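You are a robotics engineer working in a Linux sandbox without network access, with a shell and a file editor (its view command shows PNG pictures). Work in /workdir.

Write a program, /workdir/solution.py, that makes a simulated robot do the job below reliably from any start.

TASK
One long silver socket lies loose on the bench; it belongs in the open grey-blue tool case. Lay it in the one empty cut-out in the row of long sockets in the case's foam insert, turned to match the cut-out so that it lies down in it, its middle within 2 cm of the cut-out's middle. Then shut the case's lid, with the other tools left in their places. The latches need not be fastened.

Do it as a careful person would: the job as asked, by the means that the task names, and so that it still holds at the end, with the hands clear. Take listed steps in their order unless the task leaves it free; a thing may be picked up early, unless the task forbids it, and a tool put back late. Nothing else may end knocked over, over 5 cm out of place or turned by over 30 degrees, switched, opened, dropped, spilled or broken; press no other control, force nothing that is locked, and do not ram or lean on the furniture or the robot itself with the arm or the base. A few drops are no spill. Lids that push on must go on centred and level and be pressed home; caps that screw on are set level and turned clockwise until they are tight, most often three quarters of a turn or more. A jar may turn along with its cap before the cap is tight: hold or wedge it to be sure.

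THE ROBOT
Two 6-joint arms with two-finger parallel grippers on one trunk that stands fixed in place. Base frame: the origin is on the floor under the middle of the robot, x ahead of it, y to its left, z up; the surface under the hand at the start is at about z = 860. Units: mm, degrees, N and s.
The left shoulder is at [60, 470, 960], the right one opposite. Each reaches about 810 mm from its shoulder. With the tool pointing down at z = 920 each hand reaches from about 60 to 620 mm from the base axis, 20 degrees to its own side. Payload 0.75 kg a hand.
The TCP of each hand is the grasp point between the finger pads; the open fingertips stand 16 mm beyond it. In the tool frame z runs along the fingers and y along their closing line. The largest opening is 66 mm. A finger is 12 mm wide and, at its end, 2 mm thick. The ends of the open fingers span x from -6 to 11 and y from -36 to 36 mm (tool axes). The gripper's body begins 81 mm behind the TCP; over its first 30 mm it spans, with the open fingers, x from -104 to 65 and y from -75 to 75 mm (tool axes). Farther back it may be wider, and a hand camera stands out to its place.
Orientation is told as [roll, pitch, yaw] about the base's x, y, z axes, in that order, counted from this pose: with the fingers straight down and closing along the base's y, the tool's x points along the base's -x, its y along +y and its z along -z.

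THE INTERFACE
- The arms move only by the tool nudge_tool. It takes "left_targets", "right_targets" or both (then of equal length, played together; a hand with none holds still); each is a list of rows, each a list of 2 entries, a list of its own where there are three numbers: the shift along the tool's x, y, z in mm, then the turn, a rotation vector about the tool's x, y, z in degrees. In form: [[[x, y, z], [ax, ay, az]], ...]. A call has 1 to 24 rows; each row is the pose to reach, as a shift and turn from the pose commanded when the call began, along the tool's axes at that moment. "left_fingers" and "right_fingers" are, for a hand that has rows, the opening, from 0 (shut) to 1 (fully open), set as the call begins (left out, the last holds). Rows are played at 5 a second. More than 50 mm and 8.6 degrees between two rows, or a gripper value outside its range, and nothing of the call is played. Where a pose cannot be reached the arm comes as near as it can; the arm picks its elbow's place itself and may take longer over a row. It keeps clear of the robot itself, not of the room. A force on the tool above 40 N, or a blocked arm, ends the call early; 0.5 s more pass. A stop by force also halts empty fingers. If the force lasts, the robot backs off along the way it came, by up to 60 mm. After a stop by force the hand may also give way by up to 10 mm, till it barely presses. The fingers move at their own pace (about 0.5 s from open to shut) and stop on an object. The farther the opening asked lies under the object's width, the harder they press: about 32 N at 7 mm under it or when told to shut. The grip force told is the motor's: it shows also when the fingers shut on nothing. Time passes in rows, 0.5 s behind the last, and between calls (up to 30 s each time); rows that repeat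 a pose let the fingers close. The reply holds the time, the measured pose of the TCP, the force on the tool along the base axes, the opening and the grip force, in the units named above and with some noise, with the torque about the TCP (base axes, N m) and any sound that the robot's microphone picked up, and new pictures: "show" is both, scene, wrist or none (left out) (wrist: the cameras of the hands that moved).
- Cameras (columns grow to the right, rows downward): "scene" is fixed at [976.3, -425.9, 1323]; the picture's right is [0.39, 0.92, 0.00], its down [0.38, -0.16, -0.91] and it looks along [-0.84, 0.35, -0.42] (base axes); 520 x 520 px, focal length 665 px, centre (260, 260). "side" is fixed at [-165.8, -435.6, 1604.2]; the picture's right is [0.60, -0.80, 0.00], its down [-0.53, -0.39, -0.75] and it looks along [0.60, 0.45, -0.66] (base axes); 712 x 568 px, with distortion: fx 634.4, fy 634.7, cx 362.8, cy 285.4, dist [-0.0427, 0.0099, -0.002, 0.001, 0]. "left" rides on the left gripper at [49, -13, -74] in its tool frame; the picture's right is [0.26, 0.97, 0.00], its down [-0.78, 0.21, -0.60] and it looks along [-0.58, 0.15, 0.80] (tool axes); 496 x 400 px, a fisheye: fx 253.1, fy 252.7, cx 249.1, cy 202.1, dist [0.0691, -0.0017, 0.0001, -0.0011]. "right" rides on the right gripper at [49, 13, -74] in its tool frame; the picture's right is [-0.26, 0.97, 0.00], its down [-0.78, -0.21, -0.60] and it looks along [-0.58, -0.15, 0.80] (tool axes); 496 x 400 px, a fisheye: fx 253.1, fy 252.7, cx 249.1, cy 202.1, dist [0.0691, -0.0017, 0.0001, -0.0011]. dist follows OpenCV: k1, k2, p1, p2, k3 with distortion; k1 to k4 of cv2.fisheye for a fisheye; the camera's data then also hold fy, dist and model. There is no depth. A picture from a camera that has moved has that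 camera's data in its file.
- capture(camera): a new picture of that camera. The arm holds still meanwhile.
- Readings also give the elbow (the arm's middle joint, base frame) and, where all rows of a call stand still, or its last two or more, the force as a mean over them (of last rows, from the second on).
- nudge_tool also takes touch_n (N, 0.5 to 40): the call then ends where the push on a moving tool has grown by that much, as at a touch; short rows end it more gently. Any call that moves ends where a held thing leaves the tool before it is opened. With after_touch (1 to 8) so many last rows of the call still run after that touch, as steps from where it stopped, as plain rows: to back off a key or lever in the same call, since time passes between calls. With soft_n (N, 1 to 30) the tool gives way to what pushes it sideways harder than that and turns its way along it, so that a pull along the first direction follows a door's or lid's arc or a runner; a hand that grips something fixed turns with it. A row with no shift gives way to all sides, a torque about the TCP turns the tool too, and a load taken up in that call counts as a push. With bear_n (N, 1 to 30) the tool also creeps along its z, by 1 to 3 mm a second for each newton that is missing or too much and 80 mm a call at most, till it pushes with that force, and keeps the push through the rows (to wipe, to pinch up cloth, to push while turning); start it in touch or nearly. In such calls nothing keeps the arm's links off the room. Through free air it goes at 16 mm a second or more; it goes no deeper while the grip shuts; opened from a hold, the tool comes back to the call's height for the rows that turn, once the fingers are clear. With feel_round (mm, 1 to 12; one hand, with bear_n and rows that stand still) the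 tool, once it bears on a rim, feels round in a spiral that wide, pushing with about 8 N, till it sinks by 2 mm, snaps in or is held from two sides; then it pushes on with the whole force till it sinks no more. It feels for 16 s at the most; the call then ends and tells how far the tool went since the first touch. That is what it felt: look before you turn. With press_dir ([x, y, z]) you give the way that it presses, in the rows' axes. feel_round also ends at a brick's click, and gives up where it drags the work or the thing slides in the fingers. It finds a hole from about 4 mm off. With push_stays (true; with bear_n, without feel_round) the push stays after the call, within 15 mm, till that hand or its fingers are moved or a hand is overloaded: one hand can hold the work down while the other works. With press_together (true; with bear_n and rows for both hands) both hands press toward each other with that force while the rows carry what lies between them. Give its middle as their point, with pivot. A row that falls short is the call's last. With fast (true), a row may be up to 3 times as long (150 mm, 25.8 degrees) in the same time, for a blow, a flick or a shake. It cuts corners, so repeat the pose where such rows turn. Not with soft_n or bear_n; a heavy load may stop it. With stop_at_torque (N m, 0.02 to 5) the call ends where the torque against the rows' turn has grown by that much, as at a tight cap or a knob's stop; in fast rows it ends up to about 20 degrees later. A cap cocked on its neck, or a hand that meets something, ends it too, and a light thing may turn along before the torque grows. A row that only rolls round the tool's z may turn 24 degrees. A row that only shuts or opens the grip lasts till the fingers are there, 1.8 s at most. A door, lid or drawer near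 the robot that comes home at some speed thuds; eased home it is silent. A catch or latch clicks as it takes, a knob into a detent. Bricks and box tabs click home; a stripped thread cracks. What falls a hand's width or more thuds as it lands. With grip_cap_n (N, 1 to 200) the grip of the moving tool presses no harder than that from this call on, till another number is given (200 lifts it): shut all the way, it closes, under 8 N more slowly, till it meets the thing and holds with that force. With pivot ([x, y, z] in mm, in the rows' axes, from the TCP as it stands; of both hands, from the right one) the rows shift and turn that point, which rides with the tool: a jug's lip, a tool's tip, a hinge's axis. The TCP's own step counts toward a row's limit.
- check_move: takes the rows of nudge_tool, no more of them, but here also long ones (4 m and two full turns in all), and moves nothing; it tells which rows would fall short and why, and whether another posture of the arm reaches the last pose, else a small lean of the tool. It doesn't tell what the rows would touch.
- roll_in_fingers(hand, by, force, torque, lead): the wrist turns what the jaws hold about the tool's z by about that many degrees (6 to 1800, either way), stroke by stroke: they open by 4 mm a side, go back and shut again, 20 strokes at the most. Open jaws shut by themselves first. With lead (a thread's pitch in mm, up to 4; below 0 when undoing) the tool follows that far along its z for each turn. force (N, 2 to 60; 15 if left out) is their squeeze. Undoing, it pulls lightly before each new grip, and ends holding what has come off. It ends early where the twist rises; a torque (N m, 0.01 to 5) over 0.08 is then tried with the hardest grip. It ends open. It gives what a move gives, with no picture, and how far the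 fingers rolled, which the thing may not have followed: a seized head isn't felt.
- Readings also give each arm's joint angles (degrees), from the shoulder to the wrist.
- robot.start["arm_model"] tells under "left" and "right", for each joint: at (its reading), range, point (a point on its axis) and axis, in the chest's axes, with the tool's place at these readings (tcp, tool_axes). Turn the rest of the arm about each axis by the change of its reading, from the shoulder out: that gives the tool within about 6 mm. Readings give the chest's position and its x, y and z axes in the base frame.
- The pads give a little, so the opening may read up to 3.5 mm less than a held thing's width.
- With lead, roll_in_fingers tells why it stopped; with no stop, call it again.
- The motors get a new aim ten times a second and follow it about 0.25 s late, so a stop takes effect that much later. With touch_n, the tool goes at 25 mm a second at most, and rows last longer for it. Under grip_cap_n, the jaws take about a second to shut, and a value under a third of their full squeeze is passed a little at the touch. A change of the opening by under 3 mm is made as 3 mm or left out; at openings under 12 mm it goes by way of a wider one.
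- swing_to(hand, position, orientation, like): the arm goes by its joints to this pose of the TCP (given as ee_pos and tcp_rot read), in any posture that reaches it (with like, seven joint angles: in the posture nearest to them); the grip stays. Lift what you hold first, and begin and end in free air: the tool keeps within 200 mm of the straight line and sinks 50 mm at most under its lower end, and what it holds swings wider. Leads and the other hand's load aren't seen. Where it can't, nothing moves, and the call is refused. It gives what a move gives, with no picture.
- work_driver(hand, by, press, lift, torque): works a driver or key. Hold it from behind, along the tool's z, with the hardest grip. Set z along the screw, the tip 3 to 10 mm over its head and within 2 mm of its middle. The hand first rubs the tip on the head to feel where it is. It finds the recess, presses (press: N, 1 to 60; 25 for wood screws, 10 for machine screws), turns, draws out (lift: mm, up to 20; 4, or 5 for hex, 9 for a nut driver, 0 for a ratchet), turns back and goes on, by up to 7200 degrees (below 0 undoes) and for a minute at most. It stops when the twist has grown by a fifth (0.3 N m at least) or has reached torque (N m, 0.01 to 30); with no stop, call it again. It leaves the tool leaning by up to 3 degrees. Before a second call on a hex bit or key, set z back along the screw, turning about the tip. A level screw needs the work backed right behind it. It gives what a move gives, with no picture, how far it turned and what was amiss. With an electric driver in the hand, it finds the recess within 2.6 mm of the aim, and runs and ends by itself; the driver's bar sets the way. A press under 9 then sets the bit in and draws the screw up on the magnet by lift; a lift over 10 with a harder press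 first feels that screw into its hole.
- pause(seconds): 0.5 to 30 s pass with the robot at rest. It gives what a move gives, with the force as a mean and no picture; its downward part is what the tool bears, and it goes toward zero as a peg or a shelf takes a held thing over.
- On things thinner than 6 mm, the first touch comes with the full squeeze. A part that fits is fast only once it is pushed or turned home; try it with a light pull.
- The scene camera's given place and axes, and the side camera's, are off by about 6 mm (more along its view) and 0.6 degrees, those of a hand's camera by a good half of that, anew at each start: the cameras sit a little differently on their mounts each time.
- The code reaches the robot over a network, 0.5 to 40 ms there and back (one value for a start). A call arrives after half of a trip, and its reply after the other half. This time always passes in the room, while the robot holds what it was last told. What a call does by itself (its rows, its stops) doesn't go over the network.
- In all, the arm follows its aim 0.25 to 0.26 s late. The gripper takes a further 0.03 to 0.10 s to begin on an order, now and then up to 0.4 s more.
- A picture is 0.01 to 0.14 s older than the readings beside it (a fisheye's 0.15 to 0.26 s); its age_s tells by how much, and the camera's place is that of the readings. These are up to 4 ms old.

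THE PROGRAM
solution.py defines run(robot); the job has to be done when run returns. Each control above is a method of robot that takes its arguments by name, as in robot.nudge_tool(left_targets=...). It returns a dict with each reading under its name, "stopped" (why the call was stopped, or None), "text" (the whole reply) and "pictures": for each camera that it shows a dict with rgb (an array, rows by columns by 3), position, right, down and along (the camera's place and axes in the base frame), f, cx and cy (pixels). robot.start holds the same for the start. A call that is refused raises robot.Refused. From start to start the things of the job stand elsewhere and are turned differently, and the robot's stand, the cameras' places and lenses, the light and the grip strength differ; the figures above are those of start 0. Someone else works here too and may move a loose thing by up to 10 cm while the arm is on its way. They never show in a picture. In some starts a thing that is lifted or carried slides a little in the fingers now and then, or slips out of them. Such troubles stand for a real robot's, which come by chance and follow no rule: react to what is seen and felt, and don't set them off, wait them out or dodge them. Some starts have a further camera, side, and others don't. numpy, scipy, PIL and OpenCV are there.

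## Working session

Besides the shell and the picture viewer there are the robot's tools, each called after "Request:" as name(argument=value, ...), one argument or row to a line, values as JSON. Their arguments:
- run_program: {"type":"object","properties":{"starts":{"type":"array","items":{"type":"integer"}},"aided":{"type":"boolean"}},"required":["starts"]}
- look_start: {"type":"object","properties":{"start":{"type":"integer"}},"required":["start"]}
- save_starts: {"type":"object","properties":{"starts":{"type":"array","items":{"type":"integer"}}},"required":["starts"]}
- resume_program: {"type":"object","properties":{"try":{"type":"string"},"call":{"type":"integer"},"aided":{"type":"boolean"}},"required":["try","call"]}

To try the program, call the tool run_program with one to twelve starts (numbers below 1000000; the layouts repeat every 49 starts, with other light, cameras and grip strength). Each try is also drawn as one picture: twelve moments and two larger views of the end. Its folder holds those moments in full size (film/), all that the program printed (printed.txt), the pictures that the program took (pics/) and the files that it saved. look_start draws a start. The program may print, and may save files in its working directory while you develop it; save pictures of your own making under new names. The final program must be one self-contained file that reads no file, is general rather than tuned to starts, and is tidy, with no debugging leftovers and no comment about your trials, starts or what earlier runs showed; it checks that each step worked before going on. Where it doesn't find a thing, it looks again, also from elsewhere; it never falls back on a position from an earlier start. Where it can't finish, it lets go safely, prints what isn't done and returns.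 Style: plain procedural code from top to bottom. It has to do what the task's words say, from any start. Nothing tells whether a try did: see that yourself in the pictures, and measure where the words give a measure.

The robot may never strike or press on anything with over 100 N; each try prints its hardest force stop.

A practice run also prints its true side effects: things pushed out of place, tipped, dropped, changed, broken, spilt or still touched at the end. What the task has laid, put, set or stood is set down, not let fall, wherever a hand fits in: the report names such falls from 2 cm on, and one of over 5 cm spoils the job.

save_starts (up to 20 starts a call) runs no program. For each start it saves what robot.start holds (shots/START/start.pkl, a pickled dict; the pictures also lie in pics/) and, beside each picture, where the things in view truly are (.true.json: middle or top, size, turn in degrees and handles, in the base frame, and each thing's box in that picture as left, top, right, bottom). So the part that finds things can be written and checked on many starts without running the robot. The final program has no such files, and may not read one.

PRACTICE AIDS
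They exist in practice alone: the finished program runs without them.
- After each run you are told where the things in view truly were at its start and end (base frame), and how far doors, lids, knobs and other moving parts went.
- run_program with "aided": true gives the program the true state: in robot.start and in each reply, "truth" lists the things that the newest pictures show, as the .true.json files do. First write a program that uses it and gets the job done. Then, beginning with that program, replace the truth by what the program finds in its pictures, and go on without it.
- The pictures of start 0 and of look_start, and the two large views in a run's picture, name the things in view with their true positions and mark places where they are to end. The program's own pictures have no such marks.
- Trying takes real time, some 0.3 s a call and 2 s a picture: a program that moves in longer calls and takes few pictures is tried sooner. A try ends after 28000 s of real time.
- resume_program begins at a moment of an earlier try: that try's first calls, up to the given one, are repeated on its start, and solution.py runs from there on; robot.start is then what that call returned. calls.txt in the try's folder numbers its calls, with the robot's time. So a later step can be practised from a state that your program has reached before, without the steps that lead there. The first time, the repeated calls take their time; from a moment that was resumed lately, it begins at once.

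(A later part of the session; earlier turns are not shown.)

View /workdir/v/a.png

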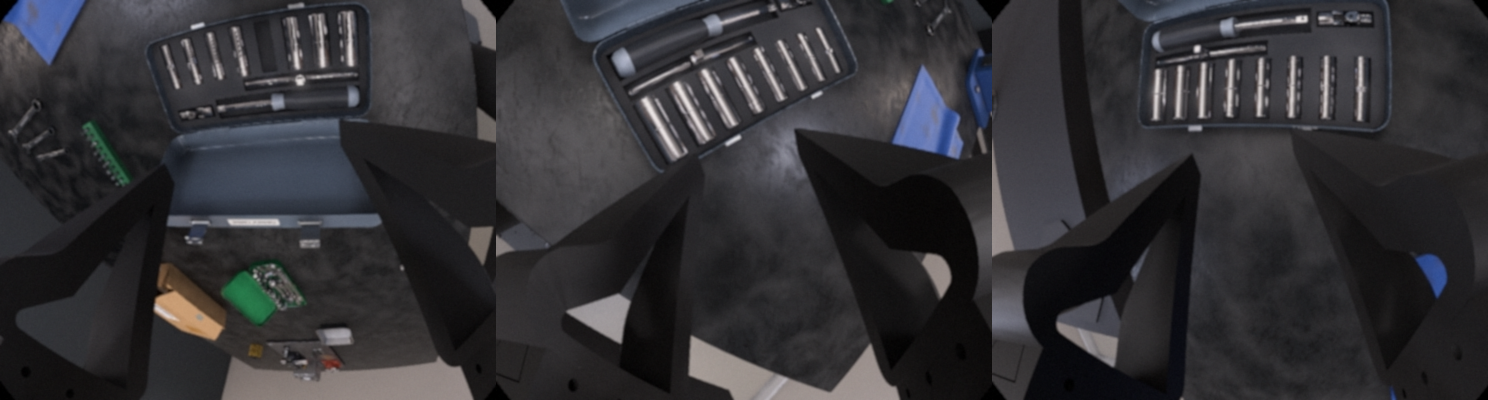

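Request:
run_program(
  starts=[35,36,37,38,39,40,41],
)

```text
start 35: the program ran to its end; ended at 177 s after 100 calls; force stops 0; side effects: none; picture: runs/026_start35/film.png
truly, at the start (base frame, mm): 10 mm deep socket middle [335.0, 50.0, 867.0], turned -90.0 degrees; tool case foam top [469.0, -293.0, 874.0], turned -80.0 degrees; tool case lid middle [561.0, -277.0, 933.0], turned to 105.0 degrees (shut 0.0, open 105.0); tool case left latch middle [557.0, -229.0, 1006.0], turned to 80.0 degrees (shut 0.0, open 80.0); 11 mm deep socket middle [440.0, -257.0, 874.0], turned -80.0 degrees; 12 mm deep socket middle [436.0, -232.0, 874.0], turned -80.0 degrees; 9 mm deep socket middle [449.0, -310.0, 872.0], turned -80.0 degrees; tool case right latch middle [574.0, -323.0, 1006.0], turned to 80.0 degrees (shut 0.0, open 80.0); 13 mm deep socket middle [431.0, -206.0, 875.0], turned -80.0 degrees; 8 mm deep socket middle [454.0, -336.0, 872.0], turned -80.0 degrees; 7 mm deep socket middle [458.0, -362.0, 872.0], turned -80.0 degrees; tool case middle [467.0, -293.0, 872.0], turned -80.0 degrees; tee handle head middle [475.0, -248.0, 875.0], slid to -0.0 (shut 0.0, open 47.0); sliding tee handle middle [475.0, -248.0, 872.0], turned -80.0 degrees; 6 mm deep socket middle [463.0, -388.0, 872.0], turned -80.0 degrees; parts tray middle [550.0, 335.0, 870.0], turned -94.0 degrees
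truly, at the end (base frame, mm): 10 mm deep socket middle [449.0, -283.0, 873.0], turned -80.0 degrees; tool case foam top [473.0, -294.0, 874.0], turned -80.0 degrees; tool case lid middle [473.0, -294.0, 904.0], turned to -0.0 degrees (shut 0.0, open 105.0); tool case right latch middle [411.0, -353.0, 890.0], turned to 79.7 degrees (shut 0.0, open 80.0); tool case left latch middle [395.0, -259.0, 890.0], turned to 79.7 degrees (shut 0.0, open 80.0); 6 mm deep socket middle [466.0, -388.0, 872.0], turned -80.0 degrees; 7 mm deep socket middle [462.0, -362.0, 872.0], turned -80.0 degrees; 8 mm deep socket middle [458.0, -335.0, 872.0], turned -80.0 degrees; 9 mm deep socket middle [453.0, -310.0, 872.0], turned -81.0 degrees; tool case middle [471.0, -294.0, 872.0], turned -80.0 degrees; 11 mm deep socket middle [445.0, -259.0, 874.0], turned -80.0 degrees; 12 mm deep socket middle [440.0, -233.0, 874.0], turned -81.0 degrees; sliding tee handle middle [479.0, -249.0, 872.0], turned -80.0 degrees; 13 mm deep socket middle [436.0, -207.0, 875.0], turned -80.0 degrees; parts tray middle [550.0, 335.0, 870.0], turned -94.0 degrees; spinner handle middle [503.0, -263.0, 877.0], turned -170.0 degrees
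truly, parts that move: tool case lid turns from 0 (shut) to 105 (open) degrees: 105 at the start, -0 to 105 on the way, -0 at the end; tool case left latch turns from 0 (shut) to 80 (open) degrees: 80 at the start, 79.7 to 80 on the way, 79.7 at the end; tool case right latch turns from 0 (shut) to 80 (open) degrees: 80 at the start, 79.7 to 80 on the way, 79.7 at the end; tee handle head slides from 0 (shut) to 47 (open) mm: -0 at the start, -0 to -0 on the way, -0 at the end; universal joint tip turns from 0 (shut) to 40 (open) degrees: 0 at the start, 0 to 0 on the way, 0 at the end; universal joint cross turns from 0 (shut) to 40 (open) degrees: 0 at the start, 0 to 0 on the way, -0 at the end; breaker bar head turns from 0 (shut) to 90 (open) degrees: -0 at the start, -0 to -0 on the way, -0 at the end; ratchet drive square turns from 0 (shut) to 360 (open) degrees: -0 at the start, -0 to -0 on the way, -0 at the end

start 36: the program ran to its end; ended at 202 s after 116 calls; force stops 0; side effects: none; picture: runs/026_start36/film.png
truly, at the start (base frame, mm): 10 mm deep socket middle [385.0, 100.0, 867.0], turned -90.0 degrees; tool case foam top [495.0, -228.0, 874.0], turned -35.0 degrees; tool case lid middle [548.0, -151.0, 933.0], turned to 105.0 degrees (shut 0.0, open 105.0); tool case left latch middle [511.0, -120.0, 1006.0], turned to 80.0 degrees (shut 0.0, open 80.0); 13 mm deep socket middle [406.0, -194.0, 875.0], turned -35.0 degrees; 12 mm deep socket middle [428.0, -209.0, 874.0], turned -35.0 degrees; 11 mm deep socket middle [449.0, -223.0, 874.0], turned -35.0 degrees; tee handle head middle [467.0, -193.0, 875.0], slid to -0.0 (shut 0.0, open 47.0); sliding tee handle middle [467.0, -193.0, 872.0], turned -35.0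 degrees; spinner handle middle [494.0, -185.0, 877.0], turned -124.0 degrees; tool case right latch middle [590.0, -174.0, 1006.0], turned to 80.0 degrees (shut 0.0, open 80.0); 9 mm deep socket middle [493.0, -254.0, 872.0], turned -35.0 degrees; tool case middle [494.0, -230.0, 872.0], turned -35.0 degrees; 8 mm deep socket middle [515.0, -269.0, 872.0], turned -35.0 degrees; 7 mm deep socket middle [537.0, -284.0, 872.0], turned -34.0 degrees; universal joint middle [572.0, -237.0, 872.0], turned 73.0 degrees
truly, at the end (base frame, mm): 10 mm deep socket middle [474.0, -235.0, 873.0], turned 145.0 degrees; tool case foam top [498.0, -224.0, 874.0], turned -35.0 degrees; tool case lid middle [498.0, -224.0, 904.0], turned to -0.0 degrees (shut 0.0, open 105.0); tool case left latch middle [418.0, -255.0, 890.0], turned to 79.6 degrees (shut 0.0, open 80.0); tool case right latch middle [496.0, -310.0, 890.0], turned to 79.6 degrees (shut 0.0, open 80.0); 12 mm deep socket middle [431.0, -205.0, 874.0], turned -35.0 degrees; 11 mm deep socket middle [451.0, -219.0, 874.0], turned -35.0 degrees; 13 mm deep socket middle [409.0, -190.0, 875.0], turned -35.0 degrees; 9 mm deep socket middle [496.0, -250.0, 872.0], turned -35.0 degrees; 8 mm deep socket middle [516.0, -265.0, 872.0], turned -35.0 degrees; 7 mm deep socket middle [538.0, -280.0, 872.0], turned -35.0 degrees; tool case middle [497.0, -226.0, 872.0], turned -35.0 degrees; tee handle head middle [470.0, -189.0, 875.0], slid to -0.0 (shut 0.0, open 47.0); sliding tee handle middle [470.0, -189.0, 872.0], turned -35.0 degrees; 6 mm deep socket middle [561.0, -296.0, 872.0], turned -35.0 degrees; parts tray middle [600.0, 385.0, 870.0], turned -94.0 degrees
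truly, parts that move: tool case lid turns from 0 (shut) to 105 (open) degrees: 105 at the start, -0 to 105 on the way, -0 at the end; tool case left latch turns from 0 (shut) to 80 (open) degrees: 80 at the start, 79.6 to 80 on the way, 79.6 at the end; tee handle head slides from 0 (shut) to 47 (open) mm: -0 at the start, -0 to -0 on the way, -0 at the end; tool case right latch turns from 0 (shut) to 80 (open) degrees: 80 at the start, 79.6 to 80 on the way, 79.6 at the end; breaker bar head turns from 0 (shut) to 90 (open) degrees: -0 at the start, -0 to -0 on the way, -0 at the end; ratchet reversing dial turns from -25 (shut) to 25 (open) degrees: 25 at the start, 25 to 25 on the way, 25 at the end; ratchet drive square turns from 0 (shut) to 360 (open) degrees: -0 at the start, -0 to -0 on the way, -0 at the end; universal joint cross turns from 0 (shut) to 40 (open) degrees: 0 at the start, 0 to 0 on the way, -0 at the end

start 37: the program ran to its end; ended at 209 s after 116 calls; force stops 0; side effects: none; picture: runs/026_start37/film.png
truly, at the start (base frame, mm): 10 mm deep socket middle [335.0, 150.0, 867.0], turned -90.0 degrees; tool case foam top [419.0, -156.0, 874.0], turned -19.0 degrees; tool case lid middle [449.0, -68.0, 933.0], turned to 105.0 degrees (shut 0.0, open 105.0); tool case left latch middle [406.0, -48.0, 1006.0], turned to 80.0 degrees (shut 0.0, open 80.0); tool case right latch middle [496.0, -79.0, 1006.0], turned to 80.0 degrees (shut 0.0, open 80.0); spinner handle middle [407.0, -115.0, 877.0], turned -109.0 degrees; 13 mm deep socket middle [325.0, -147.0, 875.0], turned -19.0 degrees; 12 mm deep socket middle [350.0, -156.0, 874.0], turned -19.0 degrees; tee handle head middle [383.0, -129.0, 875.0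], slid to -0.0 (shut 0.0, open 47.0); sliding tee handle middle [383.0, -129.0, 872.0], turned -19.0 degrees; 11 mm deep socket middle [373.0, -164.0, 874.0], turned -19.0 degrees; 9 mm deep socket middle [424.0, -181.0, 872.0], turned -20.0 degrees; tool case middle [418.0, -158.0, 872.0], turned -19.0 degrees; 8 mm deep socket middle [449.0, -190.0, 872.0], turned -20.0 degrees; 7 mm deep socket middle [474.0, -199.0, 872.0], turned -19.0 degrees; 6 mm deep socket middle [499.0, -208.0, 872.0], turned -19.0 degrees
truly, at the end (base frame, mm): 10 mm deep socket middle [402.0, -170.0, 873.0], turned -19.0 degrees; tool case foam top [421.0, -153.0, 874.0], turned -18.0 degrees; tool case lid middle [421.0, -153.0, 904.0], turned to -0.0 degrees (shut 0.0, open 105.0); tool case left latch middle [353.0, -205.0, 890.0], turned to 79.6 degrees (shut 0.0, open 80.0); tool case right latch middle [444.0, -236.0, 890.0], turned to 79.6 degrees (shut 0.0, open 80.0); 11 mm deep socket middle [375.0, -161.0, 873.0], turned -18.0 degrees; 12 mm deep socket middle [352.0, -153.0, 874.0], turned -19.0 degrees; 9 mm deep socket middle [425.0, -178.0, 872.0], turned -18.0 degrees; 13 mm deep socket middle [327.0, -145.0, 875.0], turned -19.0 degrees; 8 mm deep socket middle [451.0, -186.0, 872.0], turned -19.0 degrees; 7 mm deep socket middle [475.0, -194.0, 872.0], turned -18.0 degrees; tool case middle [420.0, -154.0, 872.0], turned -18.0 degrees; 6 mm deep socket middle [500.0, -203.0, 872.0], turned -18.0 degrees; microfibre cloth middle [620.0, -511.0, 866.0], its own corners [[508.0, -432.0, 863.0], [534.0, -605.0, 863.0], [731.0, -588.0, 864.0], [706.0, -403.0, 863.0]], 95% lying open
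truly, parts that move: tool case lid turns from 0 (shut) to 105 (open) degrees: 105 at the start, -0 to 105 on the way, -0 at the end; tool case left latch turns from 0 (shut) to 80 (open) degrees: 80 at the start, 79.6 to 80 on the way, 79.6 at the end; tool case right latch turns from 0 (shut) to 80 (open) degrees: 80 at the start, 79.6 to 80 on the way, 79.6 at the end; tee handle head slides from 0 (shut) to 47 (open) mm: -0 at the start, -0 to -0 on the way, -0 at the end; universal joint tip turns from 0 (shut) to 40 (open) degrees: 0 at the start, 0 to 0 on the way, 0 at the end; ratchet drive square turns from 0 (shut) to 360 (open) degrees: -0 at the start, -0 to -0 on the way, -0 at the end; ratchet reversing dial turns from -25 (shut) to 25 (open) degrees: 25 at the start, 25 to 25 on the way, 25 at the end; breaker bar head turns from 0 (shut) to 90 (open) degrees: -0 at the start, -0 to -0 on the way, -0 at the end

start 38: the program ran to its end; ended at 175 s after 96 calls; force stops 0; side effects: none; picture: runs/026_start38/film.png
truly, at the start (base frame, mm): 10 mm deep socket middle [385.0, 50.0, 867.0], turned -90.0 degrees; tool case foam top [445.0, -145.0, 874.0], turned -116.0 degrees; tool case lid middle [529.0, -185.0, 933.0], turned to 105.0 degrees (shut 0.0, open 105.0); tool case right latch middle [513.0, -231.0, 1006.0], turned to 80.0 degrees (shut 0.0, open 80.0); 6 mm deep socket middle [385.0, -219.0, 872.0], turned -115.0 degrees; 7 mm deep socket middle [396.0, -195.0, 872.0], turned -115.0 degrees; 8 mm deep socket middle [408.0, -171.0, 872.0], turned -116.0 degrees; tool case left latch middle [554.0, -144.0, 1006.0], turned to 80.0 degrees (shut 0.0, open 80.0); 9 mm deep socket middle [419.0, -147.0,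 872.0], turned -116.0 degrees; universal joint tip middle [440.0, -241.0, 872.0], turned to 0.0 degrees (shut 0.0, open 40.0); universal joint cross middle [444.0, -232.0, 872.0], turned to 0.0 degrees (shut 0.0, open 40.0); tool case middle [443.0, -144.0, 872.0], turned -116.0 degrees; universal joint middle [449.0, -223.0, 872.0], turned -8.0 degrees; 11 mm deep socket middle [442.0, -99.0, 874.0], turned -116.0 degrees; tee handle head middle [476.0, -112.0, 875.0], slid to -0.0 (shut 0.0, open 47.0); 12 mm deep socket middle [453.0, -76.0, 874.0], turned -116.0 degrees
truly, at the end (base frame, mm): 10 mm deep socket middle [434.0, -118.0, 873.0], turned -116.0 degrees; tool case foam top [448.0, -140.0, 874.0], turned -116.0 degrees; tool case lid middle [448.0, -140.0, 904.0], turned to -0.0 degrees (shut 0.0, open 105.0); 6 mm deep socket middle [388.0, -212.0, 872.0], turned -116.0 degrees; universal joint tip middle [442.0, -237.0, 872.0], turned to 0.0 degrees (shut 0.0, open 40.0); universal joint cross middle [446.0, -227.0, 872.0], turned to -0.0 degrees (shut 0.0, open 40.0); 7 mm deep socket middle [400.0, -188.0, 872.0], turned -116.0 degrees; universal joint middle [451.0, -218.0, 872.0], turned -116.0 degrees; tool case right latch middle [363.0, -152.0, 890.0], turned to 79.7 degrees (shut 0.0, open 80.0); 8 mm deep socket middle [411.0, -165.0, 872.0], turned -116.0 degrees; 9 mm deep socket middle [423.0, -141.0, 872.0], turned -116.0 degrees; parts tray middle [600.0, 335.0, 870.0], turned -94.0 degrees; tool case middle [446.0, -139.0, 872.0], turned -116.0 degrees; 11 mm deep socket middle [446.0, -93.0, 874.0], turned -116.0 degrees; tool case left latch middle [405.0, -66.0, 890.0], turned to 79.7 degrees (shut 0.0, open 80.0); tee handle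 head middle [479.0, -108.0, 875.0], slid to -0.0 (shut 0.0, open 47.0)
truly, parts that move: tool case lid turns from 0 (shut) to 105 (open) degrees: 105 at the start, -0 to 105 on the way, -0 at the end; tool case right latch turns from 0 (shut) to 80 (open) degrees: 80 at the start, 79.7 to 80 on the way, 79.7 at the end; tool case left latch turns from 0 (shut) to 80 (open) degrees: 80 at the start, 79.7 to 80 on the way, 79.7 at the end; universal joint tip turns from 0 (shut) to 40 (open) degrees: 0 at the start, 0 to 0 on the way, 0 at the end; universal joint cross turns from 0 (shut) to 40 (open) degrees: 0 at the start, 0 to 0 on the way, -0 at the end; tee handle head slides from 0 (shut) to 47 (open) mm: -0 at the start, -0 to -0 on the way, -0 at the end; breaker bar head turns from 0 (shut) to 90 (open) degrees: -0 at the start, -0 to -0 on the way, -0 at the end

start 39: the program ran to its end; ended at 205 s after 116 calls; force stops 0; side effects: none; picture: runs/026_start39/film.png
truly, at the start (base frame, mm): 10 mm deep socket middle [335.0, 150.0, 867.0], turned -90.0 degrees; tool case foam top [468.0, -109.0, 874.0], turned -81.0 degrees; tool case lid middle [560.0, -94.0, 933.0], turned to 105.0 degrees (shut 0.0, open 105.0); 13 mm deep socket middle [431.0, -22.0, 875.0], turned -81.0 degrees; 12 mm deep socket middle [435.0, -48.0, 874.0], turned -81.0 degrees; 11 mm deep socket middle [439.0, -72.0, 874.0], turned -81.0 degrees; 9 mm deep socket middle [448.0, -126.0, 872.0], turned -81.0 degrees; tool case left latch middle [557.0, -46.0, 1006.0], turned to 80.0 degrees (shut 0.0, open 80.0); 8 mm deep socket middle [453.0, -152.0, 872.0], turned -81.0 degrees; 7 mm deep socket middle [457.0, -178.0, 872.0], turned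 -80.0 degrees; tee handle head middle [474.0, -64.0, 875.0], slid to -0.0 (shut 0.0, open 47.0); tool case middle [466.0, -109.0, 872.0], turned -81.0 degrees; sliding tee handle middle [474.0, -64.0, 872.0], turned -81.0 degrees; 6 mm deep socket middle [461.0, -204.0, 872.0], turned -80.0 degrees; spinner handle middle [498.0, -78.0, 877.0], turned -170.0 degrees; tool case right latch middle [573.0, -140.0, 1006.0], turned to 80.0 degrees (shut 0.0, open 80.0)
truly, at the end (base frame, mm): 10 mm deep socket middle [447.0, -98.0, 873.0], turned -80.0 degrees; tool case foam top [471.0, -108.0, 874.0], turned -81.0 degrees; tool case lid middle [471.0, -108.0, 904.0], turned to -0.0 degrees (shut 0.0, open 105.0); tool case right latch middle [408.0, -166.0, 890.0], turned to 79.7 degrees (shut 0.0, open 80.0); 6 mm deep socket middle [464.0, -203.0, 872.0], turned -81.0 degrees; 7 mm deep socket middle [459.0, -175.0, 872.0], turned -81.0 degrees; 8 mm deep socket middle [455.0, -150.0, 872.0], turned -81.0 degrees; microfibre cloth middle [620.0, -511.0, 866.0], its own corners [[508.0, -432.0, 863.0], [534.0, -605.0, 863.0], [731.0, -588.0, 864.0], [706.0, -403.0, 863.0]], 95% lying open; 9 mm deep socket middle [451.0, -124.0, 872.0], turned -81.0 degrees; breaker bar head middle [576.0, 211.0, 866.0], turned to -0.0 degrees (shut 0.0, open 90.0); tool case left latch middle [393.0, -72.0, 890.0], turned to 79.7 degrees (shut 0.0, open 80.0); tool case middle [469.0, -108.0, 872.0], turned -81.0 degrees
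truly, parts that move: tool case lid turns from 0 (shut) to 105 (open) degrees: 105 at the start, -0 to 105 on the way, -0 at the end; tool case left latch turns from 0 (shut) to 80 (open) degrees: 80 at the start, 79.7 to 80 on the way, 79.7 at the end; tee handle head slides from 0 (shut) to 47 (open) mm: -0 at the start, -0 to -0 on the way, -0 at the end; tool case right latch turns from 0 (shut) to 80 (open) degrees: 80 at the start, 79.7 to 80 on the way, 79.7 at the end; universal joint tip turns from 0 (shut) to 40 (open) degrees: 0 at the start, 0 to 0 on the way, 0 at the end; breaker bar head turns from 0 (shut) to 90 (open) degrees: -0 at the start, -0 to -0 on the way, -0 at the end; universal joint cross turns from 0 (shut) to 40 (open) degrees: 0 at the start, 0 to 0 on the way, -0 at the end; ratchet drive square turns from 0 (shut) to 360 (open) degrees: -0 at the start, -0 to -0 on the way, -0 at the end

start 40: the program ran to its end; ended at 186 s after 104 calls; force stops 0; side effects: none; picture: runs/026_start40/film.png
truly, at the start (base frame, mm): 10 mm deep socket middle [335.0, 150.0, 867.0], turned -90.0 degrees; tool case foam top [369.0, -57.0, 874.0], turned -149.0 degrees; tool case lid middle [417.0, -137.0, 933.0], turned to 105.0 degrees (shut 0.0, open 105.0); tool case right latch middle [379.0, -166.0, 1006.0], turned to 80.0 degrees (shut 0.0, open 80.0); tool case left latch middle [461.0, -116.0, 1006.0], turned to 80.0 degrees (shut 0.0, open 80.0); 6 mm deep socket middle [278.0, -86.0, 872.0], turned -149.0 degrees; universal joint tip middle [312.0, -135.0, 872.0], turned to 0.0 degrees (shut 0.0, open 40.0); universal joint cross middle [321.0, -129.0, 872.0], turned to 0.0 degrees (shut 0.0, open 40.0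); universal joint middle [329.0, -124.0, 872.0], turned -41.0 degrees; 7 mm deep socket middle [301.0, -72.0, 872.0], turned -149.0 degrees; 8 mm deep socket middle [324.0, -58.0, 872.0], turned -149.0 degrees; 9 mm deep socket middle [346.0, -45.0, 872.0], turned -149.0 degrees; tool case middle [368.0, -56.0, 872.0], turned -149.0 degrees; 11 mm deep socket middle [393.0, -17.0, 874.0], turned -149.0 degrees; 12 mm deep socket middle [414.0, -4.0, 874.0], turned -149.0 degrees; 13 mm deep socket middle [436.0, 10.0, 875.0], turned -149.0 degrees
truly, at the end (base frame, mm): 10 mm deep socket middle [372.0, -34.0, 873.0], turned -148.0 degrees; tool case foam top [372.0, -60.0, 874.0], turned -149.0 degrees; tool case lid middle [372.0, -60.0, 904.0], turned to -0.0 degrees (shut 0.0, open 105.0); universal joint tip middle [315.0, -137.0, 872.0], turned to 0.0 degrees (shut 0.0, open 40.0); universal joint cross middle [324.0, -132.0, 872.0], turned to -0.0 degrees (shut 0.0, open 40.0); universal joint middle [333.0, -127.0, 872.0], turned -149.0 degrees; 6 mm deep socket middle [281.0, -89.0, 872.0], turned -149.0 degrees; microfibre cloth middle [620.0, -511.0, 866.0], its own corners [[508.0, -432.0, 863.0], [534.0, -605.0, 863.0], [731.0, -588.0, 864.0], [706.0, -403.0, 863.0]], 95% lying open; 7 mm deep socket middle [304.0, -75.0, 872.0], turned -149.0 degrees; breaker bar head middle [576.0, 211.0, 866.0], turned to -0.0 degrees (shut 0.0, open 90.0); 8 mm deep socket middle [327.0, -61.0, 872.0], turned -149.0 degrees
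truly, parts that move: tool case lid turns from 0 (shut) to 105 (open) degrees: 105 at the start, -0 to 105 on the way, -0 at the end; tool case right latch turns from 0 (shut) to 80 (open) degrees: 80 at the start, 79.9 to 80 on the way, 79.9 at the end; tool case left latch turns from 0 (shut) to 80 (open) degrees: 80 at the start, 79.9 to 80 on the way, 79.9 at the end; universal joint tip turns from 0 (shut) to 40 (open) degrees: 0 at the start, 0 to 0 on the way, 0 at the end; universal joint cross turns from 0 (shut) to 40 (open) degrees: 0 at the start, 0 to 0 on the way, -0 at the end; tee handle head slides from 0 (shut) to 47 (open) mm: -0 at the start, -0 to -0 on the way, -0 at the end; breaker bar head turns from 0 (shut) to 90 (open) degrees: -0 at the start, -0 to -0 on the way, -0 at the end; ratchet drive square turns from 0 (shut) to 360 (open) degrees: -0 at the start, -0 to -0 on the way, -0 at the end

start 41: the program ran to its end; ended at 196 s after 100 calls; force stops 0; side effects: none; picture: runs/026_start41/film.png
truly, at the start (base frame, mm): 10 mm deep socket middle [335.0, 100.0, 867.0], turned -90.0 degrees; tool case foam top [406.0, -90.0, 874.0], turned -47.0 degrees; tool case lid middle [474.0, -27.0, 933.0], turned to 105.0 degrees (shut 0.0, open 105.0); tool case left latch middle [446.0, 12.0, 1006.0], turned to 80.0 degrees (shut 0.0, open 80.0); tool case right latch middle [511.0, -59.0, 1006.0], turned to 80.0 degrees (shut 0.0, open 80.0); 9 mm deep socket middle [399.0, -115.0, 872.0], turned -48.0 degrees; 11 mm deep socket middle [362.0, -75.0, 874.0], turned -47.0 degrees; 8 mm deep socket middle [416.0, -134.0, 872.0], turned -48.0 degrees; 12 mm deep socket middle [345.0, -57.0, 874.0], turned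 -47.0 degrees; 7 mm deep socket middle [434.0, -154.0, 872.0], turned -47.0 degrees; 13 mm deep socket middle [327.0, -38.0, 875.0], turned -47.0 degrees; tool case middle [405.0, -91.0, 872.0], turned -47.0 degrees; tee handle head middle [387.0, -49.0, 875.0], slid to -0.0 (shut 0.0, open 47.0); sliding tee handle middle [387.0, -49.0, 872.0], turned -47.0 degrees; 6 mm deep socket middle [452.0, -173.0, 872.0], turned -47.0 degrees; spinner handle middle [414.0, -48.0, 877.0], turned -137.0 degrees
truly, at the end (base frame, mm): 10 mm deep socket middle [381.0, -89.0, 873.0], turned -47.0 degrees; tool case foam top [407.0, -84.0, 874.0], turned -48.0 degrees; tool case lid middle [407.0, -84.0, 904.0], turned to -0.0 degrees (shut 0.0, open 105.0); tool case right latch middle [386.0, -168.0, 890.0], turned to 79.8 degrees (shut 0.0, open 80.0); parts tray middle [550.0, 385.0, 870.0], turned -94.0 degrees; 6 mm deep socket middle [451.0, -167.0, 872.0], turned -48.0 degrees; 7 mm deep socket middle [433.0, -147.0, 872.0], turned -49.0 degrees; tool case left latch middle [322.0, -96.0, 890.0], turned to 79.8 degrees (shut 0.0, open 80.0); 8 mm deep socket middle [416.0, -127.0, 872.0], turned -48.0 degrees; 9 mm deep socket middle [398.0, -108.0, 872.0], turned -48.0 degrees; microfibre cloth middle [620.0, -561.0, 866.0], its own corners [[508.0, -482.0, 863.0], [534.0, -655.0, 863.0], [731.0, -638.0, 864.0], [706.0, -453.0, 863.0]], 95% lying open; universal joint tip middle [495.0, -127.0, 872.0], turned to -0.0 degrees (shut 0.0, open 40.0); tool case middle [405.0, -85.0, 872.0], turned -48.0 degrees; universal joint middle [481.0, -112.0, 872.0], turned -48.0 degrees; 11 mm deep socket middle [363.0, -69.0, 874.0], turned -48.0 degrees
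truly, parts that move: tool case lid turns from 0 (shut) to 105 (open) degrees: 105 at the start, -0 to 105 on the way, -0 at the end; tool case left latch turns from 0 (shut) to 80 (open) degrees: 80 at the start, 79.8 to 80 on the way, 79.8 at the end; tool case right latch turns from 0 (shut) to 80 (open) degrees: 80 at the start, 79.8 to 80 on the way, 79.8 at the end; tee handle head slides from 0 (shut) to 47 (open) mm: -0 at the start, -0 to -0 on the way, -0 at the end; universal joint tip turns from 0 (shut) to 40 (open) degrees: 0 at the start, 0 to 0 on the way, -0 at the end; universal joint cross turns from 0 (shut) to 40 (open) degrees: 0 at the start, 0 to 0 on the way, -0 at the end; breaker bar head turns from 0 (shut) to 90 (open) degrees: -0 at the start, -0 to -0 on the way, -0 at the end
```

```bash
cd /workdir && md5sum solution.py && cp solution.py old/final_v1.py && ls runs | tail -8 && ls runs/026_start35 && cat runs/026_start*/printed.txt | head
```

```text
73cbf66fec4673766e947285c99a132c  solution.py
025_start466
026_start35
026_start36
026_start37
026_start38
026_start39
026_start40
026_start41
calls.txt
film
film.png
pics
printed.txt
solution.py
```

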